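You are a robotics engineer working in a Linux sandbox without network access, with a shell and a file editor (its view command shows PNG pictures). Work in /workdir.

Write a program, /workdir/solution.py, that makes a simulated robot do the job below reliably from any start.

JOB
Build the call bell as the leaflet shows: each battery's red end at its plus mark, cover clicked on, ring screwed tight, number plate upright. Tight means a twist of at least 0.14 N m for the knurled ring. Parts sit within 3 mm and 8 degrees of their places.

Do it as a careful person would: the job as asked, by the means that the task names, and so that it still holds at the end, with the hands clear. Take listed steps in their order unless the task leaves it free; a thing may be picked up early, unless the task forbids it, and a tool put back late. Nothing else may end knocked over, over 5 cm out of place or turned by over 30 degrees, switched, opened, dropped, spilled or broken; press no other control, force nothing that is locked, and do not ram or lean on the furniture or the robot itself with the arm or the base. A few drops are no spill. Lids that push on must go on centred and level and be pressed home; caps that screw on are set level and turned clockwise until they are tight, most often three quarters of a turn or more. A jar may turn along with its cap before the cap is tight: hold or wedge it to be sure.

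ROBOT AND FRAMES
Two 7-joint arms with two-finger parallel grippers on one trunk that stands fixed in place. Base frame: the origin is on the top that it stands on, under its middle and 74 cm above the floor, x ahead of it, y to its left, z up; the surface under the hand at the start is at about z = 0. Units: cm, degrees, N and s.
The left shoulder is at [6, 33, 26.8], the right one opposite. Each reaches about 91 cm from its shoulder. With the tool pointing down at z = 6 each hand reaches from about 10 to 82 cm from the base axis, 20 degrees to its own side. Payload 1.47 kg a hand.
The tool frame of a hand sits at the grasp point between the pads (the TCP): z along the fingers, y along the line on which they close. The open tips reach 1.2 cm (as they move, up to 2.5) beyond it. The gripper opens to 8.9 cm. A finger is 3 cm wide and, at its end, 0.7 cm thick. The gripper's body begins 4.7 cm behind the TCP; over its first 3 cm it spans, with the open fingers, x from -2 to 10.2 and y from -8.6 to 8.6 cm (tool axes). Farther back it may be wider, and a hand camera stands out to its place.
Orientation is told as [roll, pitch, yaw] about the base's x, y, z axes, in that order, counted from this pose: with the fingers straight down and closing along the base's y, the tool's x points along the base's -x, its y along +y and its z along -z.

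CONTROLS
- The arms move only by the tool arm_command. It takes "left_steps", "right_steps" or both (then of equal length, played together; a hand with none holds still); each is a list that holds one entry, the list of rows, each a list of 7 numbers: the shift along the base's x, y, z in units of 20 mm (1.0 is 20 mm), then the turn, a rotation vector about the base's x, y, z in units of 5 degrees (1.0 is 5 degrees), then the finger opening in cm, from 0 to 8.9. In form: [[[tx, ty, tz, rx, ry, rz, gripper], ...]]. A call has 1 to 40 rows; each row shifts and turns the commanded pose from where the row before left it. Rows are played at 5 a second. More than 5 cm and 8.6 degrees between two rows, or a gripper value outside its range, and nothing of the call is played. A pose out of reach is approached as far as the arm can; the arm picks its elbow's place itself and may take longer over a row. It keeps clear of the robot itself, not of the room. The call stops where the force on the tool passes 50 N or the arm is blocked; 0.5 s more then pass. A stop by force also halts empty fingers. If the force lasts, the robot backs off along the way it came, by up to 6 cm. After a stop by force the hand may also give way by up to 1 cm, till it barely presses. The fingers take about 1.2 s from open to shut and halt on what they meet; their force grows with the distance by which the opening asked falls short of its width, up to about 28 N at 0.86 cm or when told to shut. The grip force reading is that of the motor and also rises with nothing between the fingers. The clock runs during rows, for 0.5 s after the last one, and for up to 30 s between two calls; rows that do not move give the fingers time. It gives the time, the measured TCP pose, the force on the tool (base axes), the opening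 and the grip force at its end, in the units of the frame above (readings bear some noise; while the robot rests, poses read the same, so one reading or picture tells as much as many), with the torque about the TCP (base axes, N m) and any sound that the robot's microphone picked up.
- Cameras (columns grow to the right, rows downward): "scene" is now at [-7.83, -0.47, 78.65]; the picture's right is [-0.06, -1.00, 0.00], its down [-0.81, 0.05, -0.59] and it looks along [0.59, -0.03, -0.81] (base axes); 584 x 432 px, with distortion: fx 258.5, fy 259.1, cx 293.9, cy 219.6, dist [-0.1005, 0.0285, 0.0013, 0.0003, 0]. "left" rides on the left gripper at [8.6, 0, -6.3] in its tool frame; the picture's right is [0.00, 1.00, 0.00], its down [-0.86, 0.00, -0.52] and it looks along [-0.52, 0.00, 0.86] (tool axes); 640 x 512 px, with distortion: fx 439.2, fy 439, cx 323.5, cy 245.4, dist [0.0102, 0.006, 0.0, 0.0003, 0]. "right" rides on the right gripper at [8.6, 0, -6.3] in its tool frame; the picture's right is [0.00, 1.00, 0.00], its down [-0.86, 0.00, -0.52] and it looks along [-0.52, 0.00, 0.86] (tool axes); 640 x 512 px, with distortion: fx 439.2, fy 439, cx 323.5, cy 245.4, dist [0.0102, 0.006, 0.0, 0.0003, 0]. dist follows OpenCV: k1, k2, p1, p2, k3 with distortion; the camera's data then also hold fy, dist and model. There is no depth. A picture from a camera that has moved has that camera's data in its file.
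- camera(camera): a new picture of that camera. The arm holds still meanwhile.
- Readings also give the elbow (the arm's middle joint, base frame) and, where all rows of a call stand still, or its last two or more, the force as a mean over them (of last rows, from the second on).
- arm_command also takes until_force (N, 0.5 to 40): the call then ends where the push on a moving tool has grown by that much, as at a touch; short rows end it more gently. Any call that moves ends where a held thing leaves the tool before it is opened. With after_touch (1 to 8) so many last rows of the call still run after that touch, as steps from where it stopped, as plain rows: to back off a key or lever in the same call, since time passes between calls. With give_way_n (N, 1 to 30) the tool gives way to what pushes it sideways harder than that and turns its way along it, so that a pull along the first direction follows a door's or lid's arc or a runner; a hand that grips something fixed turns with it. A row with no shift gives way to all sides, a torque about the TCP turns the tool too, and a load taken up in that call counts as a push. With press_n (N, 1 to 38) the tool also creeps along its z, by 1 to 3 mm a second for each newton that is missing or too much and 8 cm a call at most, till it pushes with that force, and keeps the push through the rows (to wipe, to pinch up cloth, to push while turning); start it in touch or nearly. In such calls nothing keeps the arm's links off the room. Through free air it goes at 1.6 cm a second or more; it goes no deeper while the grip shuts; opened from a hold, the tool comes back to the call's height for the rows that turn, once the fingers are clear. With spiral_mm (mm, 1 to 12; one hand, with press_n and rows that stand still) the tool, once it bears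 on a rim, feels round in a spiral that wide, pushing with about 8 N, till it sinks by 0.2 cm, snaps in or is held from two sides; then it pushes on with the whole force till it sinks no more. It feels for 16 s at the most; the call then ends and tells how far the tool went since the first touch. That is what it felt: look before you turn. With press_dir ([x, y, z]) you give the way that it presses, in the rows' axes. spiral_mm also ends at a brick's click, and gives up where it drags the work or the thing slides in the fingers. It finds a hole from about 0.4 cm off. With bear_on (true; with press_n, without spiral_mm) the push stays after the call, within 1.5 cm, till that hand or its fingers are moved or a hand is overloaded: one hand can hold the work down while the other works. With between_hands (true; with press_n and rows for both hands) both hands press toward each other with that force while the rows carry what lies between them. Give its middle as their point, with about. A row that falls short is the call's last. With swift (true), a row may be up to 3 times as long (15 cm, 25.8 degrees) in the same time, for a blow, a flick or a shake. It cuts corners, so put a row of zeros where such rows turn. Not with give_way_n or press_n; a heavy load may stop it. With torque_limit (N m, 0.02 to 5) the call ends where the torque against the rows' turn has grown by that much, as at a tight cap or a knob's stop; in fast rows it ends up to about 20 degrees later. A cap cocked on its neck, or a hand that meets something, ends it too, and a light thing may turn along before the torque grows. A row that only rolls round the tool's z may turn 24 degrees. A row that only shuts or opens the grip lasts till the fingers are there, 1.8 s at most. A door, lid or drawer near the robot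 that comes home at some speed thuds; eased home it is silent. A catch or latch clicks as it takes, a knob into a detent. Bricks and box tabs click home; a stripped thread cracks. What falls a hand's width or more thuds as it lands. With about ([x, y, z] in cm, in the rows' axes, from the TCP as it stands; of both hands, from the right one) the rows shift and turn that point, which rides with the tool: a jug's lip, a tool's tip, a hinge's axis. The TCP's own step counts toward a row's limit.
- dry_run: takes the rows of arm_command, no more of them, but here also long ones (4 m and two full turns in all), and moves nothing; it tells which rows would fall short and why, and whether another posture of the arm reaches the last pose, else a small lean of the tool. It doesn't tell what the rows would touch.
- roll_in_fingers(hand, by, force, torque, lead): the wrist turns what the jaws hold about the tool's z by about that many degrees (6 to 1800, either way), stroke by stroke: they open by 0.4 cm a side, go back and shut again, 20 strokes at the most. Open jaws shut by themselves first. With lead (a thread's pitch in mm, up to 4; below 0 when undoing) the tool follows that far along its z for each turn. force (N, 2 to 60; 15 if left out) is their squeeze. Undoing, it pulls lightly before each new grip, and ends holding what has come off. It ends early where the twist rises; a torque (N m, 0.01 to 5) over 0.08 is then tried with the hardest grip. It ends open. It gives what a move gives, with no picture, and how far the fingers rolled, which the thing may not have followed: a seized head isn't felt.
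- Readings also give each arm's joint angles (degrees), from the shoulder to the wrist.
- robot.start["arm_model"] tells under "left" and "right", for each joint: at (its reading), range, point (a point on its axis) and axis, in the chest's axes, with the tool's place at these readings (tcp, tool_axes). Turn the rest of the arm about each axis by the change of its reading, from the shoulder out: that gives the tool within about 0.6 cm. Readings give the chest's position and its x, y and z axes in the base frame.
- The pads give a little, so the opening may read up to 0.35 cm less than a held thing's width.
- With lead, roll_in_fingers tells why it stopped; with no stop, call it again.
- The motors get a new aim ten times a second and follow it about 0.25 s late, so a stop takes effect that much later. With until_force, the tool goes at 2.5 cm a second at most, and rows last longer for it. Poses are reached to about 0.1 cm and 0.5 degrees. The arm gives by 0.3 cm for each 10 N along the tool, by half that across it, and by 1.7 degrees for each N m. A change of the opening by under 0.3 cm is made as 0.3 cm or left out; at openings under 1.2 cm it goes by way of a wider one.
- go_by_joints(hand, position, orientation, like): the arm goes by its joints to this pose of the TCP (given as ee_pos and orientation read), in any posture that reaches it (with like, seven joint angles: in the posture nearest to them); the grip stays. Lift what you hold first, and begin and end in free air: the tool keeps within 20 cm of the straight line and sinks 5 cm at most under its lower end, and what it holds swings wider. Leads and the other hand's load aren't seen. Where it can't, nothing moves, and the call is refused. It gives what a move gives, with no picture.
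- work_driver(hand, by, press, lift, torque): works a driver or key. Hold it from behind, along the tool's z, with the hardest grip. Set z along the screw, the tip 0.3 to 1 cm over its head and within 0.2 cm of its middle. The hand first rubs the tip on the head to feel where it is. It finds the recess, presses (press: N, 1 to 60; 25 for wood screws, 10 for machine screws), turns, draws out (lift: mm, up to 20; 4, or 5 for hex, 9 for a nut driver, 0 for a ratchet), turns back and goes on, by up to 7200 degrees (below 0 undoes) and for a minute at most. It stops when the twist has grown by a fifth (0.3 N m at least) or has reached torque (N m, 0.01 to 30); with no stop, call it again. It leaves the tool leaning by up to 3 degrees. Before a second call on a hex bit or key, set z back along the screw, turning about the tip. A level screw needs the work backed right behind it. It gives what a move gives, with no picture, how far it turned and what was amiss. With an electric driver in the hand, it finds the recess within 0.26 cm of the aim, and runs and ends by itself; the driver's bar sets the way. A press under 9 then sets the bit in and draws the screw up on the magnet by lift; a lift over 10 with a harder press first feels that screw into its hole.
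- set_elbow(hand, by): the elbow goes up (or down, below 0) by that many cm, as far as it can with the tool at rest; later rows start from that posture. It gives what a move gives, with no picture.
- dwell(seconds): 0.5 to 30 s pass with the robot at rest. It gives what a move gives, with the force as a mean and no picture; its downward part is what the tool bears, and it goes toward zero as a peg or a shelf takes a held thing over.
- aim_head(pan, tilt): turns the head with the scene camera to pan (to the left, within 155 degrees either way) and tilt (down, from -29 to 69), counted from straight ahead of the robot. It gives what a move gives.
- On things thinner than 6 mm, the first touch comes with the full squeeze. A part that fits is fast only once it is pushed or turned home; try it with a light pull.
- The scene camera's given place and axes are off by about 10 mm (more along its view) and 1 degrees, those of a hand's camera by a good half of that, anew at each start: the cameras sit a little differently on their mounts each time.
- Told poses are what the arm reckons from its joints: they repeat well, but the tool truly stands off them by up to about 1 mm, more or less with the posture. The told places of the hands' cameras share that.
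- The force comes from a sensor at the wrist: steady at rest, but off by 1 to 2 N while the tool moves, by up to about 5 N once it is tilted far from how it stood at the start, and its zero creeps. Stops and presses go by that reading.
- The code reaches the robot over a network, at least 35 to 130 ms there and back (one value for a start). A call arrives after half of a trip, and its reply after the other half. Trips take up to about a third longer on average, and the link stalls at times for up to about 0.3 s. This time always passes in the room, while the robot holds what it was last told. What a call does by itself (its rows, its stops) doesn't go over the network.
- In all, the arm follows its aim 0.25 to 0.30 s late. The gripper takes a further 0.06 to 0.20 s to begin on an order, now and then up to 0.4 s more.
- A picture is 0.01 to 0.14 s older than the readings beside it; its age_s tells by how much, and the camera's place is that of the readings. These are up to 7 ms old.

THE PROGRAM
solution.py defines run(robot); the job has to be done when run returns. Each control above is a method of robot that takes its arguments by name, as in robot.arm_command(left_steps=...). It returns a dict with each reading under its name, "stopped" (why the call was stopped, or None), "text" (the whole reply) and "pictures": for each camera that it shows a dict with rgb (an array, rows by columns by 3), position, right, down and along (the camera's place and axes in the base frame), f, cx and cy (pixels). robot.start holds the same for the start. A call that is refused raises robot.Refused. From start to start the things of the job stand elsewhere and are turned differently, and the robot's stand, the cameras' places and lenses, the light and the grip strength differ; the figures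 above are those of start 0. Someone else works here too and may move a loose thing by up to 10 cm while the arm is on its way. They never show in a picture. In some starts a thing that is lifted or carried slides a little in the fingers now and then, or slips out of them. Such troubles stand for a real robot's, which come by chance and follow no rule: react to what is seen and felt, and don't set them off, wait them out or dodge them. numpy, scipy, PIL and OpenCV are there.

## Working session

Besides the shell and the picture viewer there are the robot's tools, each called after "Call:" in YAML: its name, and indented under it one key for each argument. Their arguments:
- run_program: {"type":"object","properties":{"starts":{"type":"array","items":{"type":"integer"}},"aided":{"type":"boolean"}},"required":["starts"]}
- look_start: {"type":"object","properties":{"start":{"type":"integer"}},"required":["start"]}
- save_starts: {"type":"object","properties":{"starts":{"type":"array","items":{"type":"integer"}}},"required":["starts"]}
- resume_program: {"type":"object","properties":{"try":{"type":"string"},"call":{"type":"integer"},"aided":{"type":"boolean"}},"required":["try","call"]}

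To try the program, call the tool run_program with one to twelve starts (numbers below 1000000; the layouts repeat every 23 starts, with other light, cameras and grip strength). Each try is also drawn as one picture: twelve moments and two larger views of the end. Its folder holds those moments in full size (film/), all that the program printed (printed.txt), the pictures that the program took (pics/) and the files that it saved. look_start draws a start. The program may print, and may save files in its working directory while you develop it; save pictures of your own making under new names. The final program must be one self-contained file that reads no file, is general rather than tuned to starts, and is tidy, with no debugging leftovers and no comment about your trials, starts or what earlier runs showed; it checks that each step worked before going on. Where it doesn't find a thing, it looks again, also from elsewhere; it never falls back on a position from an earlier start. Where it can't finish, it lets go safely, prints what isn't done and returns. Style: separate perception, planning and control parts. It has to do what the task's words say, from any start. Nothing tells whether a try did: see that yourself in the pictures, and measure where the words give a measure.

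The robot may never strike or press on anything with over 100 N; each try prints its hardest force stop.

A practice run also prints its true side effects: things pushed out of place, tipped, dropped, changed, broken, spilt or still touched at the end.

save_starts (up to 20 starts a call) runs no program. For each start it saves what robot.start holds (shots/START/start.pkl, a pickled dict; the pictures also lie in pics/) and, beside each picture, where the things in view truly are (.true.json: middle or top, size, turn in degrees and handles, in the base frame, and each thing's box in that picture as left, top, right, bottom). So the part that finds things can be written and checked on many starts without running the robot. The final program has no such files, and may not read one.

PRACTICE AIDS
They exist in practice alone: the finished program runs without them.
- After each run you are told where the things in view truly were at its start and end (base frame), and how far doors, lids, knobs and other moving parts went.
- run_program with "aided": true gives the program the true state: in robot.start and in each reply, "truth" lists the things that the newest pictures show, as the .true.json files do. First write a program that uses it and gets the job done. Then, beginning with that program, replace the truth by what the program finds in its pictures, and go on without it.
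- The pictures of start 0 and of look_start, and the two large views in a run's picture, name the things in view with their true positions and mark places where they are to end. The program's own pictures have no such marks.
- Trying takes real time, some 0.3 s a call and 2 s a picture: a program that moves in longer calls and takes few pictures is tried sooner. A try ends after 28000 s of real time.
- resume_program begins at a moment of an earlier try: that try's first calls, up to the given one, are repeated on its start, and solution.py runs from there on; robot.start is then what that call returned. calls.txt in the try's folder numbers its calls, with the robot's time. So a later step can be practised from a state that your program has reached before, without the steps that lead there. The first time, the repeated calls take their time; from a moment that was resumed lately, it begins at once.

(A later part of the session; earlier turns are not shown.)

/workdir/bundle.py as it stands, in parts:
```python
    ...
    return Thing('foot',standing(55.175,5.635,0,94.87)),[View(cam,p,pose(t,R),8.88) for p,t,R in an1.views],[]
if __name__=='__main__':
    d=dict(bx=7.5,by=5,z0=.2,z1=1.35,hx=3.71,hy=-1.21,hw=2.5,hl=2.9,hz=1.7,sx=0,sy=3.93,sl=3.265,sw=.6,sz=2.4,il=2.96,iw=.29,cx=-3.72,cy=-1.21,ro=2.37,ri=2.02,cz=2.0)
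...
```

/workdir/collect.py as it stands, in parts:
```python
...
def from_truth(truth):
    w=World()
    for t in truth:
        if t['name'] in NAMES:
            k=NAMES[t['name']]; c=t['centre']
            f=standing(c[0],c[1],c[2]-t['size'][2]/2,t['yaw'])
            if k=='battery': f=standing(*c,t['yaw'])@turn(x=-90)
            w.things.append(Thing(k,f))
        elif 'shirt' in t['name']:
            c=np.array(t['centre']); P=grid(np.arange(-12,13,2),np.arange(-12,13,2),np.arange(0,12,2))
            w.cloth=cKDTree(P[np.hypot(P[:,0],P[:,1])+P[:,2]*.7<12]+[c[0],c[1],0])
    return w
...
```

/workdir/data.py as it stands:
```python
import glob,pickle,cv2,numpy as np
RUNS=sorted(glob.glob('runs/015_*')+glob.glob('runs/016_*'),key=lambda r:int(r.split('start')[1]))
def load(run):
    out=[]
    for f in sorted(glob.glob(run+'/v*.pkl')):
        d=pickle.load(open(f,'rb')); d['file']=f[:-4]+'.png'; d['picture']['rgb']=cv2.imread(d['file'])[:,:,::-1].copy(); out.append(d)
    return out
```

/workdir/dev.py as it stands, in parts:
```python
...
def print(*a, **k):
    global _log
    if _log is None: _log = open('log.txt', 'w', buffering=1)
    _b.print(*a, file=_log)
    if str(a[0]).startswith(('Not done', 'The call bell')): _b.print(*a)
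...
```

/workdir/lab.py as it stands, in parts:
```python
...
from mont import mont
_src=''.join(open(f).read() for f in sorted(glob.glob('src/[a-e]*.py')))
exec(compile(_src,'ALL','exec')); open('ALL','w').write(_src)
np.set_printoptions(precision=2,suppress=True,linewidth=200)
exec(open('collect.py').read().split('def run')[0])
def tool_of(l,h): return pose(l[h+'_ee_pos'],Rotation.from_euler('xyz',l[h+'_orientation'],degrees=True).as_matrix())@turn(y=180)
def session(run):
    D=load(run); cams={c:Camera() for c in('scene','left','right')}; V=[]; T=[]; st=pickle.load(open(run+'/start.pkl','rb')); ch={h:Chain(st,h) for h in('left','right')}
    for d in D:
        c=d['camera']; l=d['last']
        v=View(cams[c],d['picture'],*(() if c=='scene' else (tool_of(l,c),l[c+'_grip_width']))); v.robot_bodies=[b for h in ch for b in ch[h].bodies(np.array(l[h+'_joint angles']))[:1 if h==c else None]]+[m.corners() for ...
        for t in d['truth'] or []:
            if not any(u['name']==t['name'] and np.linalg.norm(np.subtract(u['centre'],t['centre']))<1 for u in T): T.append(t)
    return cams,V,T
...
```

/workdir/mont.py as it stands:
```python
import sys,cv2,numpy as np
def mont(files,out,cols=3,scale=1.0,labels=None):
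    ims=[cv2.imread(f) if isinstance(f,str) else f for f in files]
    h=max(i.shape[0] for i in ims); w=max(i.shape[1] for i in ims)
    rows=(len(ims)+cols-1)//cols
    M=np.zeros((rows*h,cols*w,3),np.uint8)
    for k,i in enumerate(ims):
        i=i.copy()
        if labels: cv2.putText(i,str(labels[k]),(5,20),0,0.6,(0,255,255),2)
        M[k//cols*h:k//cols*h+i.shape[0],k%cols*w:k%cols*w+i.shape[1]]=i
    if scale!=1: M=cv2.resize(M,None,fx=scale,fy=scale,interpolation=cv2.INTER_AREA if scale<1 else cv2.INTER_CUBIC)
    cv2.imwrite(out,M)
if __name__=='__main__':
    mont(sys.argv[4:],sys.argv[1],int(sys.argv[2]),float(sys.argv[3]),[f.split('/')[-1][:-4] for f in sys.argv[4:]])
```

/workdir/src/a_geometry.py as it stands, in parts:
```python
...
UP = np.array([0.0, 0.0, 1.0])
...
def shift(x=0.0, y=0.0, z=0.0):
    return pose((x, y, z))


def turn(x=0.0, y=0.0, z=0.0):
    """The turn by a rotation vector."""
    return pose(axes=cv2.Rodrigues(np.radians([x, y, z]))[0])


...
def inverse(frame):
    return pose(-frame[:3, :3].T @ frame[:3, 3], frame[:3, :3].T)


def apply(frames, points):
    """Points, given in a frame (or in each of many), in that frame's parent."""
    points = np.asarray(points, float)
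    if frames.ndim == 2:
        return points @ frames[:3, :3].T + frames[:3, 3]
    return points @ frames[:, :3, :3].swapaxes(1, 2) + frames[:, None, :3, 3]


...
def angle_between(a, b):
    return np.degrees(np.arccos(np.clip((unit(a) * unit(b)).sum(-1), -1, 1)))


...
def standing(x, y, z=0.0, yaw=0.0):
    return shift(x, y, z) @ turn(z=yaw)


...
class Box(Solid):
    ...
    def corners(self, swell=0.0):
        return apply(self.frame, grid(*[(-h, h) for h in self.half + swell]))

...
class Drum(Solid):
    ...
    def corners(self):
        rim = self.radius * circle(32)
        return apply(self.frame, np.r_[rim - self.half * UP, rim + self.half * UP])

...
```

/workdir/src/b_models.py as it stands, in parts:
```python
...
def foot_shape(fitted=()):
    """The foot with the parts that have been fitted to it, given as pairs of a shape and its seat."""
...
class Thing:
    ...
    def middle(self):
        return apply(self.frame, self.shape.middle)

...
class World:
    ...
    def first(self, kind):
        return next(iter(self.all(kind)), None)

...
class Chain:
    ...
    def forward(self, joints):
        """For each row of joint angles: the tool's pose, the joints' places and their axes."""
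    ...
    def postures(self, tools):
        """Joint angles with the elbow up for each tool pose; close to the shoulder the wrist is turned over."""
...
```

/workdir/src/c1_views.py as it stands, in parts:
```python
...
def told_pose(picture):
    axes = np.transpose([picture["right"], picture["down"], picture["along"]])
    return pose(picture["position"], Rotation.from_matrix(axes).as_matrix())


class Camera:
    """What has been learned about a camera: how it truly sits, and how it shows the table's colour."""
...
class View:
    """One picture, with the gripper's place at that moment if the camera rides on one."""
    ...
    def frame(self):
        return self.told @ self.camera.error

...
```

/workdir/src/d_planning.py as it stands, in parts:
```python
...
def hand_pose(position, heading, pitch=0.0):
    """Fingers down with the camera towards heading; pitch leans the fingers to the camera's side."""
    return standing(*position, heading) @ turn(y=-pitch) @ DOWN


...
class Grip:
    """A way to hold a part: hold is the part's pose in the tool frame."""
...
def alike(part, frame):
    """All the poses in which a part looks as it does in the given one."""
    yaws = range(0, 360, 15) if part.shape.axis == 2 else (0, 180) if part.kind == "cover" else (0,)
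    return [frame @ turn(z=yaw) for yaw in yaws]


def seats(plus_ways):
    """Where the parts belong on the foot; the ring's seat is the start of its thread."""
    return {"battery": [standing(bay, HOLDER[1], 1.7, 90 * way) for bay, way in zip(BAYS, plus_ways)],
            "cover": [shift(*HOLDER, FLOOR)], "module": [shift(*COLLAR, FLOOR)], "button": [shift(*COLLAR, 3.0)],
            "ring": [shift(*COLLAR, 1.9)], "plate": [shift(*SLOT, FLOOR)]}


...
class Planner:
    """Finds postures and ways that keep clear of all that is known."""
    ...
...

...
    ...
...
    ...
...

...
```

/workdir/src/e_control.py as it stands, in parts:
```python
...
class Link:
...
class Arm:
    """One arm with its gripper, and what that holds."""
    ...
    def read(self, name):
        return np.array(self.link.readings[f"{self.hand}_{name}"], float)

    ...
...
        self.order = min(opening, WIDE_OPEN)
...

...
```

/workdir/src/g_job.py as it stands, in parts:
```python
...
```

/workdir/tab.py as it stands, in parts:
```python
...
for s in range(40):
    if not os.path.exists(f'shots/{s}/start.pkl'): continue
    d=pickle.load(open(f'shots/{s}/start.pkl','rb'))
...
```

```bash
        rays = cameras[:, None, :3, 3] + np.linspace(0, 1 - 5 / distance, 14)[:, None] * sights[:, None]
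        cost += 20 * (self.gaps(rays, [arm.load]).min(1) < 1.0)
        clear = self.travel_room(arm, joints) > 2.5
        return list(joints[clear][np.argsort(cost[clear])])

    def approaches(self, arm, tools, lift, openings, skip):
        """For each tool pose, the posture that stands off it by lift, and its cost; infinite where there is no room."""
        tools = np.array(tools)
        low, reached = arm.chain.postures(tools)
        high, also = arm.chain.solve(pose(lift) @ tools, low)
        usable = reached & also & (np.abs(high - low).max(1) < 60)
        costs = np.full(len(tools), np.inf)
        if usable.any():
            tools, low = tools[usable], low[usable]
            fingers, body = gripper_points(max(openings))
            fingers = np.concatenate([fingers] + [fingertip_points(opening) for opening in openings])
            near = self.gaps(apply(tools, fingers), skip).min(1)
            far = np.minimum(self.room(arm, low, body, skip), self.room(arm, high[usable], body, skip))
            cost = 0.25 * effort(high[usable], arm.joints) + 4 * np.abs(tools[:, 2, 1])
            cost += np.maximum(0, 65 - low[:, 3]) / 15 + np.maximum(0, np.abs(low[:, 6]) - 150) / 15
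            cost += 5 * np.maximum(0, 0.4 - near) + 0.6 * np.maximum(0, 3 - far)
            costs[usable] = np.where((near > 0.03) & (far > 0.5), cost, np.inf)
        return high, costs

    def placing(self, arm, part, grip, hold, goals):
        """The cheapest of the goals for a part that is held so: its cost, the goal and the posture above it."""
        lift = (HANDLING[part.kind].entry + 2.5) * UP
        postures, costs = self.approaches(arm, np.array(goals) @ inverse(hold), lift, (grip.width, grip.loose), [part])
        best = int(np.argmin(costs))
        return costs[best], goals[best], postures[best]

    def pickings(self, arm, part):
        """The ways in which the arm can take a part, best first, each as its cost, the grip and the posture above it."""
        ways, options = grips(part), []
        for width in {grip.width for grip in ways}:
            group = [grip for grip in ways if grip.width == width]
            tools = [part.frame @ inverse(grip.hold) for grip in group]
            postures, costs = self.approaches(arm, tools, PICK_LIFT * part.frame[:3, 2], (width, group[0].wide), [part])
            options += [(cost + grip.cost, grip, joints) for cost, grip, joints in zip(costs, group, postures) if cost < np.inf]
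        return sorted(options, key=lambda option: option[0])

    def transfer(self, arm, part, goals):
        """The cheapest picking after which the part can be brought to one of the goals; else its cost is infinite."""
        best = (np.inf, None, None)
        for cost, grip, joints in self.pickings(arm, part)[:40]:
            if cost + 1.0 > best[0]:
                break
            cost += self.placing(arm, part, grip, grip.hold, goals)[0]
            best = min(best, (cost, grip, joints), key=lambda option: option[0])
        return best

    def free_places(self, part, foot):
        """Poses in which a part can lie on the bare table near the foot, with room around it."""
        spots = foot.middle * (1, 1, 0) + grid(np.arange(-27, 28, 3), np.arange(-27, 28, 3), [0])
        spots = spots[(spots[:, 0] > 12) & (spots[:, 0] < 70) & (np.abs(spots[:, 1]) < 32)]
        gaps = np.min([thing.distance(spots + UP) for thing in self.world.besides(part)], axis=0)
        if self.world.cloth is not None:
            gaps = np.minimum(gaps, self.world.cloth.query(spots)[0])
        gaps = np.minimum(gaps, self.robot_gaps(None, spots + 10 * UP) - 6)
        ranks = np.linalg.norm(spots - foot.middle, axis=1) + 4 * np.maximum(0, 8 - gaps)
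        spots = spots[gaps > part.shape.reach + 1][np.argsort(ranks[gaps > part.shape.reach + 1])[:6]]
        return [standing(*spot, yaw_of(foot.frame) + yaw) for spot in spots for yaw in range(0, 360, 45)]

    def presses(self, arm, point, skip):
        """Tool poses that put the shut fingertips on a point, each with the posture above it, best first."""
        options = [(heading, pitch) for heading in range(0, 360, 15) for pitch in (0, 15, 30)]
        tools = [standing(*point, heading) @ fingertip_pose(pitch, 0.0, 0.0 if pitch else PAD_HALF) for heading, pitch in options]
        postures, costs = self.approaches(arm, shift(z=0.3) @ np.array(tools), 3 * UP, (0.0,), skip)
        costs += np.array(options)[:, 1] / 5
        return [(tools[k], postures[k]) for k in np.argsort(costs) if costs[k] < np.inf]

    def stroke(self, arm, ring, grip, opening):
        """The longest clockwise turn that the arm can give the ring: its angle, first tool pose and the posture above."""
        tools = [ring.frame @ turn(z=-heading) @ inverse(grip.hold) for heading in range(0, 360, 15)]
        postures, costs = self.approaches(arm, tools, 4 * UP, (grip.width, opening), [ring])
        smooth = (np.abs(np.roll(postures, -1, 0) - postures).max(1) < 40) & (costs < np.inf) & (np.roll(costs, -1) < np.inf)
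        lengths = [int(np.argmin(np.r_[np.roll(smooth, -k)[:14], False])) for k in range(24)]
        first = max(range(24), key=lambda k: lengths[k] - 0.1 * min(np.roll(costs, -k)[:lengths[k] + 1].max(), 9))
        return 15 * lengths[first], tools[first], postures[first]


E
python - <<'E'
p='/workdir/src/b_models.py'; s=open(p).read()
s=s.replace('''    """Points on the gripper in the tool frame, and the room that each needs around it."""''','''    """Points on the fingers and points on the rest of the gripper, in the tool frame."""''')
s=s.replace('''    fingers = fingers[fingers[:, 2] > tip_depth(opening) - 3]
    body = np.concatenate([box.skin(4.0) for box in body_boxes(opening)])
    return np.r_[fingers, body], np.r_[np.zeros(len(fingers)), np.full(len(body), 0.8)]''','''    return fingers[fingers[:, 2] > tip_depth(opening) - 3], np.concatenate([box.skin(3.5) for box in body_boxes(opening)])''')
s=s.replace("gripper_points(WIDE_OPEN)[0])","np.concatenate(gripper_points(WIDE_OPEN)))")
open(p,'w').write(s)
E
cat > src/e_control.py <<'E'
# ======================================================================================
# Control
# ======================================================================================

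STILL = np.zeros(6)
DOWNWARD = [0.0, 0.0, -1.0]


class Link:
    """The line to the robot; it keeps the newest readings and what the microphone has picked up."""

    def __init__(self, robot):
        self.robot, self.readings = robot, robot.start
        self.heard = ""

    def call(self, name, **arguments):
        try:
            reply = getattr(self.robot, name)(**arguments)
        except self.robot.Refused as refusal:
            raise NoWay(f"{name} was refused: {refusal}") from None
        if "left_ee_pos" in reply:
            self.readings = reply
        self.heard += " ".join(line for line in reply["text"].splitlines() if line.startswith("heard"))
        return reply


class Arm:
    """One arm with its gripper, and what that holds."""

    FLIP = turn(y=180)

    def __init__(self, link, hand):
        self.link, self.hand = link, hand
        self.chain = Chain(link.robot.start, hand)
        self.rest = self.joints
        self.order = WIDE_OPEN
        self.load = self.grip = self.hold = None

    def read(self, name):
        return np.array(self.link.readings[f"{self.hand}_{name}"], float)

    @property
    def tool(self):
        axes = Rotation.from_euler("xyz", self.read("orientation"), degrees=True).as_matrix()
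        return pose(self.read("ee_pos"), axes) @ self.FLIP

    @property
    def joints(self):
        return self.read("joint angles")

    @property
    def opening(self):
        return float(self.read("grip_width"))

    def holds(self, width):
        """Whether the fingers have halted on something of that width."""
        return max(width - 0.65, 0.12) < self.opening < width + 0.35

    def track_load(self):
        """Keeps the load's pose with the tool's, and notices when it has gone."""
        if self.load is not None:
            self.load.frame = self.tool @ self.hold
            if not self.holds(self.grip.width):
                part, self.load = self.load, None
                part.frame = standing(*part.frame[:2, 3], 0, yaw_of(part.frame))
                raise Trouble(f"the {part.kind} slipped out of the fingers")

    def play(self, steps, **options):
        """Plays rows of shifts and turns; tells why they were stopped, or None."""
        rows = [[*(step[:3] / 2).tolist(), *(step[3:] / 5).tolist(), float(self.order)] for step in np.array(steps, float)]
        for first in range(0, len(rows), 40):
            stopped = self.link.call("arm_command", **{f"{self.hand}_steps": [rows[first:first + 40]]}, **options)["stopped"]
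            self.track_load()
            if stopped:
                return stopped
        return None

    def line(self, goal, speed=10.0, **options):
        """Moves the tool straight to the goal at about speed cm a second."""
        offset, spin = difference(goal, self.tool)
        count = int(np.ceil(max(np.linalg.norm(offset) * 5 / speed, np.linalg.norm(spin) / 5, 1)))
        return self.play([np.r_[offset, spin] / count] * count + [STILL], **options)

    def rise(self, height, speed=6.0):
        return self.line(shift(z=height) @ self.tool, speed)

    def settle(self, goal):
        """Moves to the goal in free air and corrects what is left."""
        for _ in range(3):
            offset, spin = difference(goal, self.tool)
            if np.linalg.norm(offset) < 0.03 and np.linalg.norm(spin) < 0.4:
                break
            if self.line(goal, 3.0, until_force=12):
                raise Trouble(f"the {self.hand} hand met something on its way")

    def feel(self, goal, speed=0.6, force=4.5):
        """Moves slowly towards the goal till something is touched; tells how far above the goal the tool ends."""
        self.line(goal, speed, until_force=force)
        return self.tool[2, 3] - goal[2, 3]

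    def press(self, force, seconds=2.0, **options):
        """Pushes straight down with that force; tells the height that the tool would have if the arm were rigid."""
        self.play([STILL] * int(5 * seconds), press_n=force, press_dir=DOWNWARD, **options)
        return self.tool[2, 3]

    def open(self, opening):
        self.order = min(opening, WIDE_OPEN)
        if abs(self.opening - self.order) > 0.1:
            self.play([STILL] * 2)

    def go(self, joints):
        """Goes to a posture by the joints."""
        tool = self.chain.forward(joints)[0][0]
        angles = Rotation.from_matrix((tool @ self.FLIP)[:3, :3]).as_euler("xyz", degrees=True)
        reply = self.link.call("go_by_joints", hand=self.hand, position=tool[:3, 3].tolist(),
                               orientation=angles.tolist(), like=np.asarray(joints).tolist())
        self.track_load()
        if reply["stopped"]:
            raise Trouble(f"the {self.hand} arm was stopped: {reply['stopped']}")


class Mover:
    """Takes one arm at a time through free air; the other one waits at its rest."""

    def __init__(self, planner):
        self.planner, self.arms = planner, planner.arms
        self.active = self.arms[0]

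    def clear_view(self):
        """Lifts both hands and takes them to rests at the sides."""
        for arm in self.arms:
            arm.rise(max(0.0, 38 - arm.tool[2, 3]), 12)
            arm.rest = arm.joints
        for arm in reversed(self.arms):
            side = np.sign(arm.chain.shoulder[1])
            self.follow(arm, arm.chain.postures(np.array([hand_pose((28, 36 * side, 38), 90 * side)]))[0])
            arm.rest = arm.joints

    def follow(self, arm, postures):
        """Goes to the first of the postures to which there is a clear way; tells which one that was."""
        for index, joints in enumerate(postures[:6]):
            stops = self.planner.route(arm, joints)
            if stops is not None:
                try:
                    for stop in stops:
                        arm.go(stop)
                    return index
                except NoWay:
                    continue
        raise NoWay(f"there is no clear way for the {arm.hand} arm")

    def park(self):
        if np.abs(self.active.joints - self.active.rest).max() > 10:
            self.follow(self.active, [self.active.rest])

    def travel(self, arm, postures):
        if arm is not self.active and len(postures):
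            self.park()
            self.active = arm
        return self.follow(arm, postures)

    def by_turns(self):
        """The arms, the working one first."""
        return sorted(self.arms, key=lambda arm: arm is not self.active)


E
cat > src/f_scout.py <<'E'
# ======================================================================================
# The job: looking around
# ======================================================================================

STATIONS = [(0, 38, 36), (0, 24, 8), (0, 46, 10), (0, 68, 10),
            (1, 26, -20), (0, 12, 14), (0, 62, 34), (0, 84, 8), (1, 48, -32), (1, 68, -16), (1, 12, -12)]
KIT = {"battery": 2, "cover": 1, "module": 1, "button": 1, "ring": 1, "plate": 1}


class Scout:
    """Takes the pictures that perception needs, and keeps the world up to date."""

    def __init__(self, link, mover):
        self.link, self.mover, self.planner, self.arms = link, mover, mover.planner, mover.arms
        self.world = self.planner.world
        pictures = link.robot.start["pictures"]
        self.cameras = {arm: Camera(inverse(arm.tool) @ told_pose(pictures[arm.hand])) for arm in self.arms}
        self.foot, self.fitted = Thing("foot"), []

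    def robot_bodies(self, looking=None):
        bodies = [solid.corners() for solid in MAST]
        for arm in self.arms:
            bodies += arm.chain.bodies(arm.joints)[:1 if arm is looking else None]
        return bodies

    def snap(self, arm):
        picture = self.link.call("camera", camera=arm.hand)["pictures"][arm.hand]
        return View(self.cameras[arm], picture, arm.opening, self.robot_bodies(arm))

    def look_at(self, arm, target, distance, earlier=(), **options):
        self.mover.travel(arm, self.planner.viewpoints(arm, target, distance, [view.eye for view in earlier], **options))
        return self.snap(arm)

    def overview(self):
        """A picture from the head."""
        self.link.call("aim_head", pan=10, tilt=60)
        view = View(Camera(), self.link.call("camera", camera="scene")["pictures"]["scene"], robot_bodies=self.robot_bodies())
        view.camera.table = table_colour([view])
        return view

    def tour(self, stations):
        """Wide views from those of the stations that can be reached."""
        views = []
        for index, x, y in stations:
            try:
                views.append(self.look_at(self.arms[index], np.array([x, y, 0.0]), 52, tilts=(0, 10, 20)))
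            except NoWay:
                continue
        for camera in {view.camera for view in views if view.camera.table is None}:
            camera.table = table_colour([view for view in views if view.camera is camera])
        return views

    def survey(self):
        """Finds the whole kit and what stands around it; returns the ways to the plus marks."""
        self.mover.clear_view()
        overview, views, stations = self.overview(), self.tour(STATIONS[:4]), STATIONS[4:]
        while True:
            leaflets = search_for(Thing("leaflet"), views + [overview], [])[:1]
            feet = search_for(self.foot, views, leaflets)
            if leaflets and feet or not stations:
                break
            views += self.tour([stations.pop(0)])
        if not feet:
            raise Trouble("the foot is nowhere to be seen")
        self.foot.frame = feet[0].frame
        self.world.things, self.world.unseen = leaflets + [self.foot], 12.0
        self.take_stock(views)
        self.world.unseen = 3.0
        close = self.calibrate(self.arms[0])
        for leaflet in leaflets:
            leaflet.frame = Search(leaflet, views, []).refine(leaflet.frame, (1.2, 1.2, 0, 0, 0, 2)).frame
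        while not self.take_stock(views) and stations:
            views += self.tour([stations.pop(0)])
        self.world.unseen = 0.0
        return find_plus_marks(self.foot, close)

    def take_stock(self, views):
        """Finds the boards, the parts and the cloth afresh; tells whether nothing is missing."""
        things = self.world.things = self.world.all("leaflet", "foot")
        things += find_boards(views, things)
        for kind, count in list(KIT.items())[:-1]:
            things += search_for(Thing(kind), views, things)[:count]
        for board in self.world.all("parts board"):
            things += filter(None, [find_plate(board, views, self.world.besides(board))])
        for board in self.world.all("battery board"):
            face_cradles(board, views, self.world.besides(board))
        self.world.cloth = find_cloth(views, things)
        print("stock", [(t.kind, t.middle.round(1).tolist(), round(yaw_of(t.frame)), round(t.score, 2)) for t in things])  # DEV
        return all(len(self.world.all(kind)) == count for kind, count in KIT.items())

    def calibrate(self, arm):
        """Learns how the arm's camera sits, from views all round the foot; returns those views."""
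        camera = self.cameras[arm]
        for _ in range(3):
            views = []
            for distance, tilts in ((31, (0, 16)), (21, (44, 31)), (29, (44, 31)), (20, (0, 16)), (23, (44, 31))):
                views.append(self.look_at(arm, self.foot.middle, distance, views, tilts=tilts))
            if camera.table is None:
                camera.table = table_colour(views)
            if calibrate(camera, self.foot, views, self.world.besides(self.foot)):
                return views
            self.find_again(self.foot, arm, views[-1:])
        raise Trouble(f"the {arm.hand} camera could not be matched to the foot")

    def prepare(self, arm):
        if not self.cameras[arm].calibrated:
            self.calibrate(arm)

    def find_again(self, thing, arm, views):
        """Searches for a thing that is not where it was: in these views, then around its last place, then everywhere."""
        def tries():
            yield views
            wide = []
            for distance in (38, 48):
                if self.planner.viewpoints(arm, thing.middle, distance):
                    wide.append(self.look_at(arm, thing.middle, distance, wide))
                    yield wide
            yield self.tour(STATIONS[:4])
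            if arm.load is None:
                yield self.tour(STATIONS[4:])

        others = self.world.besides(thing)
        on_foot = self.world.besides(thing, self.foot) + [Thing(kind, self.foot.frame @ seat) for kind, seat in self.fitted]
        for group in filter(None, tries()):
            found = search_for(thing, group, others)
            if not found and thing is not self.foot:
                found = search_for(thing, group, on_foot, lambda places: self.foot.distance(places) < 1.0, (FLOOR, 2.4, 3.5))
            print("again", thing.kind, [(t.middle.round(1).tolist(), round(t.score, 2)) for t in found])  # DEV
            if found:
                thing.frame = found[0].frame
                return
        raise Trouble(f"the {thing.kind} is nowhere to be seen")

    def close_views(self, target):
        """Two close views of a spot from different sides, by the working arm if it can."""
        for arm in self.mover.by_turns():
            for distance in (20, 27, 36):
                if self.planner.viewpoints(arm, target, distance):
                    self.prepare(arm)
                    first = self.look_at(arm, target, distance)
                    return arm, [first, self.look_at(arm, target, distance, [first])]
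        raise NoWay("no hand can get a look at it")

    def locate(self, part):
        """Finds exactly how a part lies, and the things right beside it."""
        for _ in range(4):
            arm, views = self.close_views(part.middle)
            if self.foot.distance(part.middle) < 3.5 and not self.refit(self.foot, views):
                self.find_foot(arm, views[-1])
            scores = pin_down(part, views, self.world.besides(part))
            print("locate", part.kind, part.middle, "yaw %.1f tilt %.1f" % (yaw_of(part.frame), angle_between(part.frame[:3, 2], UP)), scores)  # DEV
            if scores.min() > 0.5 and scores.mean() > 0.6:
                for board in self.world.all("battery board", "parts board"):
                    if board.distance(part.middle) < 3.5 and self.refit(board, views) and board.shape.studs:
                        face_cradles(board, views, self.world.besides(board))
                        print("   board", board.middle, yaw_of(board.frame))  # DEV
                return
            self.find_again(part, arm, views[-1:])
        raise Trouble(f"the {part.kind} cannot be made out clearly")

    def refit(self, thing, views):
        """Corrects the pose of the foot or a board; tells whether the views show it about where it was."""
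        fit = thing.at(thing.frame)
        shares = fit_edges(fit, views, self.world.besides(thing), ON_TABLE, (8, 5, 3, 1.5))
        print("   refit", thing.kind, shares, np.r_[difference(fit.frame, thing.frame)])  # DEV
        if shares.mean() > 0.35:
            thing.frame = standing(*fit.frame[:2, 3], 0, yaw_of(fit.frame))
        return shares.mean() > 0.35

    def find_foot(self, arm, view):
        """Finds the foot after it has been moved."""
        for _ in range(3):
            self.find_again(self.foot, arm, [view])
            view = self.look_at(arm, self.foot.middle, 26)
            if follow_foot(self.foot, view, self.world.besides(self.foot)):
                return
        raise Trouble("the foot cannot be made out clearly")

    def check_foot(self, arm, view):
        """Corrects the foot's pose by a view from above it, or finds it again and gives up the present move."""
        if not follow_foot(self.foot, view, self.world.besides(self.foot)):
            self.find_foot(arm, view)
            raise Trouble("the foot has been moved")

    def check_part(self, arm, part):
        """Corrects a part's pose by a view from right above it."""
        view, seen = self.snap(arm), part.at(part.frame)
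        share = fit_edges(seen, [view], self.world.besides(part), (0.15, 0.15, 0.01, 0.3, 0.3, 2), (6, 4, 2, 1.5))[0]
        print("   check", part.kind, "%.2f" % share, np.r_[difference(seen.frame, part.frame)])  # DEV
        if share < 0.33 or np.linalg.norm(seen.middle - part.middle) > 0.45:
            raise Trouble(f"the {part.kind} is no longer where it was")
        part.frame = seen.frame

    def check_load(self, arm):
        """Finds how the load sits in the fingers; returns the view."""
        view = self.snap(arm)
        arm.load.frame = view.tool @ arm.hold
        if fit_load(arm.load, view) < 0.45:
            raise Trouble(f"the {arm.load.kind} cannot be made out in the fingers")
        arm.hold = inverse(view.tool) @ arm.load.frame
        return view

    def mount(self, part, seat):
        """Notes that a part now belongs to the foot."""
        self.world.things.remove(part)
        self.fitted.append((part.kind, seat))
        self.foot.shape = foot_shape([(SHAPES[kind], frame) for kind, frame in self.fitted])


E
cat > src/g_job.py <<'E'
# ======================================================================================
# The job: building the bell
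# ======================================================================================

STEPS = ("battery", "battery", "cover", "module", "button", "ring", "plate")
TIGHT_RING = shift(*COLLAR, 1.5)
TWIST = 0.24


class Builder:
    """Fits the parts one after the other, and checks each."""

    def __init__(self, robot):
        self.link, self.world = Link(robot), World()
        self.planner = Planner(self.world, [Arm(self.link, "left"), Arm(self.link, "right")])
        self.mover = Mover(self.planner)
        self.scout = Scout(self.link, self.mover)
        self.foot = self.scout.foot
        self.seats, self.todo = {}, list(STEPS)

    def build(self):
        self.seats = seats(self.scout.survey())
        while self.todo:
            part = self.world.first(self.todo[0])
            if part is None:
                raise Trouble(f"no {self.todo[0]} was found")
            self.scout.mount(part, self.fit(part))
            self.todo.pop(0)

    def fit(self, part):
        """Brings a part to its seat and makes it fast there, over again where that fails; returns the seat."""
        failures = 0
        for _ in range(12):
            arm = self.mover.active
            try:
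                if arm.load is None:
                    self.scout.locate(part)
                    seat = self.seat_under(part)
                    if seat is not None:
                        return self.fasten(part, seat)
                    arm, failures = self.pick(part), 0
                self.put(arm, give_up=failures >= 3)
            except Trouble as trouble:
                print(f"{part.kind}: {trouble}")
                failures += 1
        raise Trouble(f"the {part.kind} could not be fitted")

    def goals(self, part):
        return [goal for seat in self.seats[part.kind] for goal in alike(part, self.foot.frame @ seat)]

    def seat_under(self, part):
        """The seat in which the part sits, or on which it only needs to be pressed home; else None."""
        for seat in self.seats[part.kind]:
            side, height, angle = misfit(part, self.foot.frame @ seat)
            print("   misfit %.2f %.2f %.1f" % (side, height, angle))  # DEV
            limits = {"battery": (0.4, 1.1, 16), "cover": (0.3, 1.0, 8), "button": (0.16, 0.2, 7), "ring": (0.25, 0.3, 5)}
            if all(np.array([side, height, angle]) < limits.get(part.kind, (0.22, 0.2, 6))) and height > -0.6:
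                return seat
        return None

    def pick(self, part):
        """Takes a part with the arm and the grip that suit it best; returns the arm."""
        for goals in (self.goals(part), self.planner.free_places(part, self.foot)):
            plans = [(*self.planner.transfer(arm, part, goals), arm) for arm in self.mover.by_turns()]
            cost, grip, joints, arm = min(plans, key=lambda plan: plan[0] + 2.0 * (plan[3] is not self.mover.active))
            print("plans", [(p[3].hand, round(p[0], 1), p[1] and p[1].cost) for p in plans])  # DEV
            if cost < np.inf:
                break
        else:
            raise Trouble("there is no way to get hold of it")
        self.scout.prepare(arm)
        arm.open(grip.wide)
        self.mover.travel(arm, [joints])
        self.scout.check_part(arm, part)
        grasp, lift = part.frame @ inverse(grip.hold), part.frame[:3, 2]
        above = pose(PICK_LIFT * lift) @ grasp
        try:
            arm.settle(pose((HANDLING[part.kind].entry * 0 + part.shape.corners[:, 2].max() - HANDLING[part.kind].tips + 0.5) * lift) @ grasp)
            if arm.feel(grasp, 1.5, 5) > 0.25:
                raise Trouble("the fingers met something on the way down")
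            arm.open(0.0)
            if not arm.holds(grip.width):
                raise Trouble("the fingers did not close on it")
        except Trouble:
            arm.open(grip.wide)
            arm.line(above, 6)
            raise
        offset = apply(inverse(arm.tool), grasp[:3, 3]) * (1, 0, 1)
        arm.load, arm.grip, arm.hold = part, grip, pose(offset) @ grip.hold
        arm.line(pose(4.0 * lift) @ arm.tool, 5)
        self.scout.check_load(arm)
        return arm

    def put(self, arm, give_up):
        """Brings the load to its seat or, where this grip will not do for that, to a free place on the table."""
        part = arm.load
        cost, goal, joints = self.planner.placing(arm, part, arm.grip, arm.hold, self.goals(part))
        if give_up or cost == np.inf:
            return self.set_aside(arm)
        seat, entry = inverse(self.foot.frame) @ goal, HANDLING[part.kind].entry
        self.mover.travel(arm, [joints])
        for height in (entry + 0.5, entry + 0.3):
            self.scout.check_foot(arm, self.scout.check_load(arm))
            goal = self.foot.frame @ seat @ inverse(arm.hold)
            arm.settle(pose(goal[:3, 3] * (1, 1, 0) + UP * max(arm.tool[2, 3], goal[2, 3] + height), goal[:3, :3]))
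            arm.settle(shift(z=height) @ goal)
        self.insert(arm, goal)
        self.let_go(arm)

    def insert(self, arm, goal):
        """Lowers the load into its seat, feeling for the way in where it catches."""
        handling = HANDLING[arm.load.kind]
        height = arm.feel(shift(z=-0.25) @ goal) - 0.25
        print("   first touch %.2f" % height)  # DEV
        if height > 0.2 and handling.push:
            height = arm.press(handling.push, spiral_mm=2.5) - goal[2, 3]
            print("   after spiral %.2f" % height)  # DEV
        if height > max(handling.entry - 0.25, 0.3) or arm.load.kind == "ring" and height > 0.35:
            arm.line(shift(z=handling.entry + 2.5) @ goal, 5)
            raise Trouble("it did not go into its seat")

    def let_go(self, arm):
        part, arm.load = arm.load, None
        arm.open(arm.grip.loose)
        arm.rise(part.shape.corners[:, 2].max() - HANDLING[part.kind].tips + 2.0)

    def set_aside(self, arm):
        """Puts the load down on a free place."""
        part = arm.load
        cost, goal, joints = self.planner.placing(arm, part, arm.grip, arm.hold, self.planner.free_places(part, self.foot))
        if cost == np.inf:
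            raise Trouble("there is no free place for it")
        self.mover.travel(arm, [joints])
        goal = goal @ inverse(arm.hold)
        arm.feel(shift(z=1.0) @ goal, 2.5)
        arm.feel(shift(z=-0.6) @ goal, 0.8)
        self.let_go(arm)

    def fasten(self, part, seat):
        """Does what a part needs once it is on its seat; returns the seat in which it ends."""
        if part.kind == "ring":
            self.tighten(part)
            return TIGHT_RING
        if part.kind in ("battery", "cover"):
            self.press_home(part, seat)
        self.seats[part.kind] = [other for other in self.seats[part.kind] if other is not seat]
        return seat

    def press_home(self, part, seat):
        """Presses on the middle of a part with the shut fingertips, and checks that it is down."""
        arm = self.mover.active
        top = apply(self.foot.frame @ seat, part.shape.corners[:, 2].max() * UP)
        presses = self.planner.presses(arm, top, [part])
        arm.open(0.0)
        tool = presses[self.mover.travel(arm, [joints for _, joints in presses])][0]
        arm.settle(shift(z=1.5) @ tool)
        print("   touch %.2f" % (arm.feel(shift(z=-0.3) @ tool) - 0.3))  # DEV
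        height = arm.press(36 if part.kind == "cover" else 30, 3) - tool[2, 3]
        print("   pressed %.2f" % height, self.link.heard)  # DEV
        arm.line(shift(z=3) @ tool, 4)
        arm.open(5.0)
        self.scout.locate(part)
        side, height, angle = misfit(part, self.foot.frame @ seat)
        print("   misfit %.2f %.2f %.1f" % (side, height, angle))  # DEV
        if side > 0.25 or height > 0.2 or angle > 6:
            raise Trouble("it is not home yet")

    def tighten(self, ring):
        """Screws the ring down, stroke by stroke, till the twist shows that it is tight."""
        grip = Grip(ring, 0, 0, 0.0)
        opening, turned = grip.width + 0.75, 0
        for _ in range(14):
            ring.frame = self.foot.frame @ shift(*COLLAR, max(1.9 - 0.4 * turned / 800, 1.7))
            plans = [(*self.planner.stroke(arm, ring, grip, opening), arm) for arm in self.mover.by_turns()]
            angle, tool, joints, arm = max(plans, key=lambda plan: plan[0] + 120 * (plan[3] is self.mover.active))
            if angle < 45:
                raise Trouble("no hand has room to turn it")
            self.scout.prepare(arm)
            arm.open(opening)
            grasp = inverse(self.foot.frame) @ tool
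            self.mover.travel(arm, [joints])
            self.scout.check_foot(arm, self.scout.snap(arm))
            tool = self.foot.frame @ grasp
            arm.settle(shift(z=2.0) @ tool)
            try:
                if arm.feel(tool, 1.5, 5) > 0.3:
                    raise Trouble("the fingers met something on the way down")
                arm.open(0.0)
                if not arm.holds(grip.width):
                    raise Trouble("the fingers did not close on it")
                idle = arm.read("moment")[2]
                stopped = arm.play([(0, 0, 0, 0, 0, -6)] * (angle // 6), press_n=8, torque_limit=TWIST)
                twist = arm.read("moment")[2] - idle
            finally:
                arm.open(opening)
                arm.rise(4.0)
            turned += angle
            print("   stroke", angle, turned, "twist %.2f" % twist, stopped)  # DEV
            if stopped:
                return
        raise Trouble("it does not get tight")

    def finish(self):
        """Lets go of what is still held and takes the hands clear."""
        arm = self.mover.active
        for step in (lambda: arm.load is None or self.set_aside(arm), self.mover.park):
            try:
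                step()
            except Trouble as trouble:
                print(trouble)


def run(robot):
    builder = Builder(robot)
    try:
        builder.build()
        print("The call bell is built.")
    except Trouble as trouble:
        print(f"Not done: {', '.join(builder.todo)} ({trouble})")
    builder.finish()
E
cat > build.sh <<'E'
#!/bin/sh
cat src/*.py dev.py > solution.py && python -m py_compile solution.py && python -m pyflakes solution.py 2>/dev/null | head
E
chmod +x build.sh; ./build.sh; python - <<'E'
s=open('/workdir/dev.py').read()
s=s.replace("extra = [l[:200] for l","extra = [l[:230].replace('the force on the tool changed by as much as was asked; the commanded pose now lies on the row\\'s line, as far along as the tool go','TOUCH') for l")
open('/workdir/dev.py','w').write(s)
E
./build.sh; python -c "
import pickle; d=pickle.load(open('shots/0/start.pkl','rb')); print(d['pictures'].keys(), d['pictures']['left'].keys())"
```

```text
dict_keys(['scene', 'right', 'left']) dict_keys(['position', 'right', 'down', 'along', 'f', 'cx', 'cy', 'fy', 'dist', 'model', 'age_s', 'rgb'])
```

```bash
cd /workdir && python - <<'E'
s=open('collect.py').read()
s=s.replace("if k=='battery': f=standing(*c,t['yaw'])@turn(x=-90)","if k=='battery': f=standing(*c,t['yaw']+90)@shift(z=-.7)")
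open('collect.py','w').write(s)
s=open('lab.py').read()
s=s.replace("src/[a-e]*.py","src/*.py")
s=s.replace("cams={c:Camera() for c in('scene','left','right')}; V=[]","cams={}; V=[]")
s=s.replace("v=View(cams[c],d['picture'],*(() if c=='scene' else (tool_of(l,c),l[c+'_grip_width'])));","cams.setdefault(c,Camera(None if c=='scene' else inverse(tool_of(l,c))@told_pose(d['picture']))); v=View(cams[c],d['picture'],l.get(c+'_grip_width'));")
open('lab.py','w').write(s)
E
cat > tp.py <<'E'
from lab import *
import json
class Fake:
    def __init__(s,st): s.start=st
def setq(link,arm,q):
    f=arm.chain.forward(q)[0][0]; r=link.readings=dict(link.readings)
    r[arm.hand+'_joint angles']=q; r[arm.hand+'_ee_pos']=f[:3,3]; r[arm.hand+'_orientation']=Rotation.from_matrix((f@arm.FLIP)[:3,:3]).as_euler('xyz',degrees=True)
def truth_of(s):
    T=[]
    fs=[json.load(open(f))['things'] for k in (s,s+23) for f in glob.glob(f'shots/{k}/pics/*.true.json')]
    for r in RUNS:
        if int(r.split('start')[1])%23==s: fs+=[pickle.load(open(f,'rb'))['truth'] or [] for f in sorted(glob.glob(r+'/v*.pkl'))]
    for t in sum(fs,[]):
        if 'centre' in t and not any(u['name']==t['name'] and np.linalg.norm(np.subtract(u['centre'],t['centre']))<1.5 for u in T): T.append(t)
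    return T
if __name__=='__main__':
  for s in map(int,sys.argv[1:]):
    st=pickle.load(open(f'shots/{s}/start.pkl','rb')); link=Link(Fake(st)); arms=[Arm(link,h) for h in('left','right')]
    T=truth_of(s); w=from_truth(T); w.unseen=0; P=Planner(w,arms); t0=time.time()
    for a in arms:
        sd=np.sign(a.chain.shoulder[1]); a.rest=a.chain.postures(np.array([hand_pose((28,36*sd,38),90*sd)]))[0][0]; setq(link,a,a.rest)
    foot=w.first('foot')
    if foot is None: print(s,'no foot'); continue
    S=seats([1,-1]); fitted=[]; line='%2d foot %s '%(s,foot.middle[:2].round())
    for k in STEPS:
        p=w.first(k)
        if p is None: line+='|%s -'%k[:3]; continue
        if p.frame[2,3]%1>.15 and p.frame[2,3]%1<.85 or k!='plate' and p.frame[2,3]<0: p.frame[2,3]=1
        goals=[g for x in S[k] for g in alike(p,foot.frame@x)]
        r=[P.transfer(a,p,goals) for a in arms]; b=int(r[1][0]<r[0][0]-2)
        line+='|%s %.1f/%.1f'%(k[:3],r[0][0],r[1][0])
        seat=S[k][0]
        if r[b][1]:
            g=r[b][1]; c,goal,q=P.placing(arms[b],p,g,g.hold,goals); line+=' p%.0f'%angle_between(g.hold[:3,2],-UP)
            seat=min(S[k],key=lambda x:np.linalg.norm((foot.frame@x-goal)[:3,3]))
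        else: line+=' pick %s'%[len(P.pickings(a,p)) for a in arms]
        S[k]=[x for x in S[k] if x is not seat]; p.frame=foot.frame@seat
        if k=='ring': line+=' stroke %s'%[P.stroke(a,p,Grip(p,0,0,0.),6.45)[0] for a in arms]
        if k in('cover','battery'): line+=' n%d'%len(P.presses(arms[b],apply(p.frame,p.shape.corners[:,2].max()*UP),[p]))
        w.things.remove(p); fitted.append((p.shape,seat)); foot.shape=foot_shape(fitted)
    print(line,'%.0fs'%(time.time()-t0),flush=True)
E
export OMP_NUM_THREADS=1; (python tp.py 0 1 2 3 4 5 6 7 8 9 10 11 > /tmp/o1 2>&1 &  python tp.py 12 13 14 15 16 17 18 19 20 21 22 > /tmp/o2 2>&1; wait); cat /tmp/o1 /tmp/o2
```

```text
 0 foot [55.  6.] |bat 4.5/4.8 p25 n66|bat 5.5/5.9 p25 n66|cov 1.3/1.9 p0 n66|mod 2.4/4.3 p0|but 0.8/2.6 p0|rin 6.4/inf p35 stroke [210, 210]|pla 3.0/2.9 p24 5s
 1 foot [53. 13.] |bat 4.4/4.2 p25 n66|bat 6.4/5.6 p25 n65|cov 1.0/0.7 p0 n65|mod 1.5/inf p0|but 0.7/4.8 p0|rin 3.5/inf p24 stroke [210, 210]|pla 2.6/5.2 p24 6s
 2 foot [20.  3.] |bat 5.0/6.1 p25 n59|bat 11.0/inf p44 n53|cov 0.7/2.0 p0 n55|mod 3.2/1.5 p12|but 1.1/1.0 p0|rin 2.6/2.7 p12 stroke [210, 210]|pla 0.6/0.8 p0 6s
 3 foot [49. 17.] |bat 4.1/4.7 p25 n65|bat 5.2/5.5 p25 n64|cov 1.4/1.5 p0 n64|mod 1.5/7.8 p0|but 3.3/inf p12|rin 1.0/inf p0 stroke [210, 210]|pla 1.8/inf p0 5s
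 4 foot [39. 14.] |bat 5.5/4.4 p25 n64|bat inf/inf pick [0, 0] n64|cov 2.0/2.7 p0 n64|mod 1.4/3.5 p0|but 0.7/4.6 p0|rin 0.9/1.1 p0 stroke [210, 210]|pla 0.6/0.7 p0 5s
 5 foot [20. -3.] |bat inf/inf pick [0, 0] n61|bat inf/inf pick [0, 0] n60|cov 1.6/0.6 p12 n61|mod 2.5/1.5 p12|but 0.6/2.1 p0|rin 1.6/1.5 p0 stroke [210, 210]|pla 2.0/2.5 p0 5s
 6 foot [49. 11.] |bat 3.9/4.5 p25 n65|bat 5.9/5.0 p25 n64|cov 1.0/1.2 p0 n64|mod 3.9/inf p12|but 0.7/2.5 p0|rin 1.3/1.7 p0 stroke [210, 210]|pla 1.9/2.7 p12 5s
 7 foot [50. 10.] |bat 4.3/4.2 p25 n60|bat 6.7/inf p25 n48|cov 2.1/1.7 p0 n55|mod 2.3/2.6 p0|but 2.5/inf p24|rin 0.9/2.4 p0 stroke [210, 210]|pla 1.4/4.0 p0 5s
 8 foot [51.  6.] |bat 5.6/4.8 p25 n62|bat 5.7/4.6 p25 n66|cov 1.2/1.7 p0 n65|mod 1.6/inf p0|but 2.3/inf p12|rin 1.6/inf p0 stroke [165, 210]|pla 2.2/3.9 p12 4s
 9 foot [46. 13.] |bat 4.4/4.6 p25 n64|bat inf/inf pick [1, 0] n65|cov 1.0/1.2 p0 n65|mod 1.4/5.4 p0|but 1.0/6.8 p0|rin 1.8/inf p12 stroke [210, 210]|pla 0.7/2.6 p0 5s
10 foot [46.  8.] |bat 4.2/4.1 p25 n65|bat 6.6/5.5 p25 n65|cov 0.6/1.2 p0 n65|mod 1.5/6.1 p0|but 0.7/inf p0|rin 0.9/3.0 p0 stroke [165, 210]|pla 1.0/0.9 p0 5s
11 foot [48. 13.] |bat 6.0/4.4 p25 n65|bat 5.1/6.2 p25 n65|cov 1.1/0.7 p0 n65|mod 1.4/2.4 p0|but 0.7/inf p0|rin 1.0/4.2 p0 stroke [210, 210]|pla 1.1/2.0 p0 5s
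12 foot [52. 11.] |bat inf/inf pick [0, 0] n66|bat 6.2/6.0 p17 n66|cov 0.6/1.2 p0 n66|mod 1.5/3.5 p0|but 5.8/inf p24|rin 1.1/1.4 p0 stroke [210, 210]|pla 2.3/1.6 p12 6s
13 foot [50. 10.] |bat 4.1/5.0 p25 n65|bat inf/inf pick [0, 0] n65|cov 1.1/1.1 p0 n65|mod 1.4/3.4 p0|but 1.2/1.5 p0|rin 1.9/inf p12 stroke [210, 210]|pla 1.5/2.4 p12 6s
14 foot [26. 25.] |bat inf/7.2 p34 n18|bat inf/inf pick [0, 0] n37|cov 2.3/2.1 p12 n37|mod 2.1/5.3 p12|but 1.3/inf p12|rin 1.9/inf p12 stroke [0, 210]|pla 2.4/inf p12 8s
15 foot [53. 14.] |bat 4.3/5.3 p25 n65|bat 4.8/5.0 p25 n65|cov 0.6/2.7 p0 n65|mod 3.1/inf p12|but 0.8/7.1 p0|rin 1.0/1.7 p0 stroke [210, 210]|pla 2.0/2.5 p12 5s
16 foot [47. 10.] |bat 4.9/5.9 p25 n62|bat inf/inf pick [0, 0] n60|cov 0.8/1.0 p0 n62|mod 1.6/inf p0|but 1.5/inf p12|rin 1.2/4.1 p0 stroke [210, 210]|pla 1.7/2.3 p0 6s
17 foot [53.  6.] |bat 4.4/4.2 p25 n56|bat 6.2/4.6 p25 n63|cov 1.1/1.6 p0 n62|mod 1.5/inf p0|but 3.0/inf p12|rin 1.6/inf p0 stroke [210, 210]|pla 1.6/2.0 p12 6s
18 foot [28. 23.] |bat 5.4/5.0 p25 n61|bat 7.2/inf p25 n61|cov 1.6/1.1 p0 n61|mod 2.3/2.7 p12|but 2.1/inf p12|rin 1.5/6.2 p12 stroke [0, 210]|pla 2.1/inf p12 7s
19 foot [46.  8.] |bat 5.0/4.5 p25 n64|bat 5.3/5.2 p25 n65|cov 1.4/1.6 p0 n64|mod 3.2/inf p12|but 1.3/1.5 p0|rin 1.0/4.1 p0 stroke [210, 210]|pla 0.7/1.5 p0 5s
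20 foot [46. 16.] |bat 5.1/4.4 p17 n64|bat 6.7/5.9 p25 n65|cov 0.6/1.9 p0 n65|mod 2.2/inf p0|but 0.8/2.7 p0|rin 0.9/1.8 p0 stroke [210, 210]|pla 0.7/1.6 p0 5s
21 foot [44. 15.] |bat 6.0/5.6 p25 n64|bat 3.8/5.3 p25 n65|cov 0.5/0.7 p0 n64|mod 1.5/3.6 p0|but 0.7/inf p0|rin 1.2/inf p0 stroke [210, 210]|pla 0.8/2.0 p0 5s
22 foot [52. 13.] |bat 9.3/inf p44 n65|bat 5.1/5.2 p25 n63|cov 0.6/0.7 p0 n65|mod 1.5/2.7 p0|but 1.5/inf p12|rin 1.6/inf p0 stroke [210, 210]|pla 1.5/5.3 p12 4s
```

```bash
cd /workdir && cat > t2.py <<'E'
from tp import *
for s in range(23):
    T=truth_of(s); b=[t for t in T if t['name']=='battery board'][0]; B=inverse(standing(*b['centre'][:2],0,b['yaw']))
    print(s,*['| (%.0f,%.0f) %s y%d t%d'%(*t['centre'][:2],apply(B,t['centre']).round(1),(t['yaw']-b['yaw']+90)%180-90,t['tilt']) for t in T if t['name']=='bell battery'],'cover',[apply(B,t['centre']).round(1) for t in T if t['name']=='battery cover'])
ims=[];lab=[]
cal=pickle.load(open('cal.pkl','rb'))
for r in RUNS:
    s=int(r.split('start')[1])
    if s not in (5,9,12,13,14,27): continue
    cams,V,T=session(r)
    for v in [v for v in V if v.tag=='battery']:
        ims.append(cv2.imread(v.file)[60:380,160:480]); lab.append(s)
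mont(ims,'v/a.png',8,.62,lab)
E
python t2.py
```

```text
0 | (38,6) [-6.7 -0.9  1.7] y-59 t0 | (29,11) [ 2.5 -5.1  1.7] y0 t0 cover [array([-3. ,  6.3,  2.1])]
1 | (41,16) [-6.8 -7.8  1.7] y82 t0 | (22,9) [12.1 -0.8  0.7] y8 t6 cover [array([-3.6,  4. ,  2.1])]
2 | (14,-9) [ -5.5 -13.5   0.7] y48 t12 | (17,-29) [14.1 -7.7  0.7] y1 t140 cover [array([5. , 1.1, 2.1])]
3 | (35,23) [-5.4 -9.2  1.7] y27 t0 | (28,18) [ 2.5 -5.   1.7] y0 t0 cover [array([-3.7,  3.5,  2.1])]
4 | (20,26) [ -0.5 -16.7   0.7] y71 t133 | (7,3) [12.6  5.7  0.7] y59 t108 cover [array([-6.6,  9.2,  1.8])]
5 | (12,-23) [  3.1 -14.1   0.7] y-57 t34 | (16,-34) [14.3 -9.8  0.7] y-6 t169 cover [array([3.7, 4.3, 2.1])]
6 | (36,11) [-5.9 -2.   1.7] y-27 t0 | (23,19) [  5.9 -12.2   0.7] y77 t180 cover [array([-3.1,  7.2,  2.1])]
7 | (36,16) [-5.3 -5.7  1.7] y-79 t0 | (19,26) [ 11.4 -15.4   0.7] y-48 t115 cover [array([5.7, 5.9, 2.1])]
8 | (37,23) [ -5.3 -11.9   0.7] y-85 t158 | (26,16) [ 6.  -4.7  1.7] y63 t0 cover [array([-1.8,  7.2,  2.1])]
9 | (28,14) [-4.7 -1.2  1.7] y-80 t0 | (20,15) [ 3.5 -2.1  1.7] y-87 t0 cover [array([-1.6,  9.1,  2.1])]
10 | (26,20) [-6.4 -8.7  1.7] y-35 t0 | (16,19) [  3.1 -10.2   1.5] y-9 t20 cover [array([6.3, 3.3, 2.1])]
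11 | (30,23) [ -1.9 -12.2   0.7] y77 t157 | (22,14) [ 6.5 -3.9  1.7] y-52 t0 cover [array([0.7, 9.3, 2.1])]
12 | (33,15) [-0.8 -5.9  1.7] y53 t0 | (26,19) [ 6.7 -7.3  1.7] y47 t0 cover [array([-6.7,  3.7,  2.1])]
13 | (39,19) [-6.2 -8.5  1.7] y-28 t0 | (29,13) [ 3.5 -2.   1.7] y60 t0 cover [array([1.6, 7.4, 2.1])]
14 | (7,20) [-2.4 -5.   1.7] y0 t0 | (2,13) [ 5.7 -3.1  1.7] y-47 t0 cover [array([-1.1,  8. ,  2.1])]
15 | (41,9) [-10.6  -2.9   0.7] y-43 t5 | (25,16) [ 6.9 -5.9  1.7] y-19 t0 cover [array([-4.7,  5.5,  2.1])]
16 | (28,20) [-6.2 -8.   1.7] y-88 t0 | (19,20) [  1.8 -10.4   0.7] y-87 t0 cover [array([3.3, 4.7, 2.1])]
17 | (37,15) [-2.5 -4.9  1.7] y0 t0 | (28,14) [ 6.6 -5.4  1.7] y63 t0 cover [array([4.1, 6. , 2.1])]
18 | (13,22) [ -8.9 -11.1   0.7] y58 t158 | (5,9) [ 5.3 -6.8  1.7] y-48 t0 cover [array([0.1, 8.8, 2.1])]
19 | (29,16) [-2.6 -5.   1.7] y0 t0 | (20,13) [ 6.5 -2.6  1.7] y-32 t0 cover [array([-1.2,  8.7,  2.1])]
20 | (33,18) [-6.9 -7.9  1.7] y43 t0 | (16,10) [11.4 -2.3  0.7] y52 t164 cover [array([-4.1,  5.8,  2.1])]
21 | (30,19) [-5.1 -6.3  1.7] y14 t0 | (19,10) [7.5 0.5 1.5] y80 t22 cover [array([-5.2,  3.4,  2.1])]
22 | (36,13) [-4.5 -2.2  1.7] y-56 t0 | (29,17) [ 2.5 -5.   1.7] y0 t0 cover [array([4.6, 5.8, 2.1])]
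```

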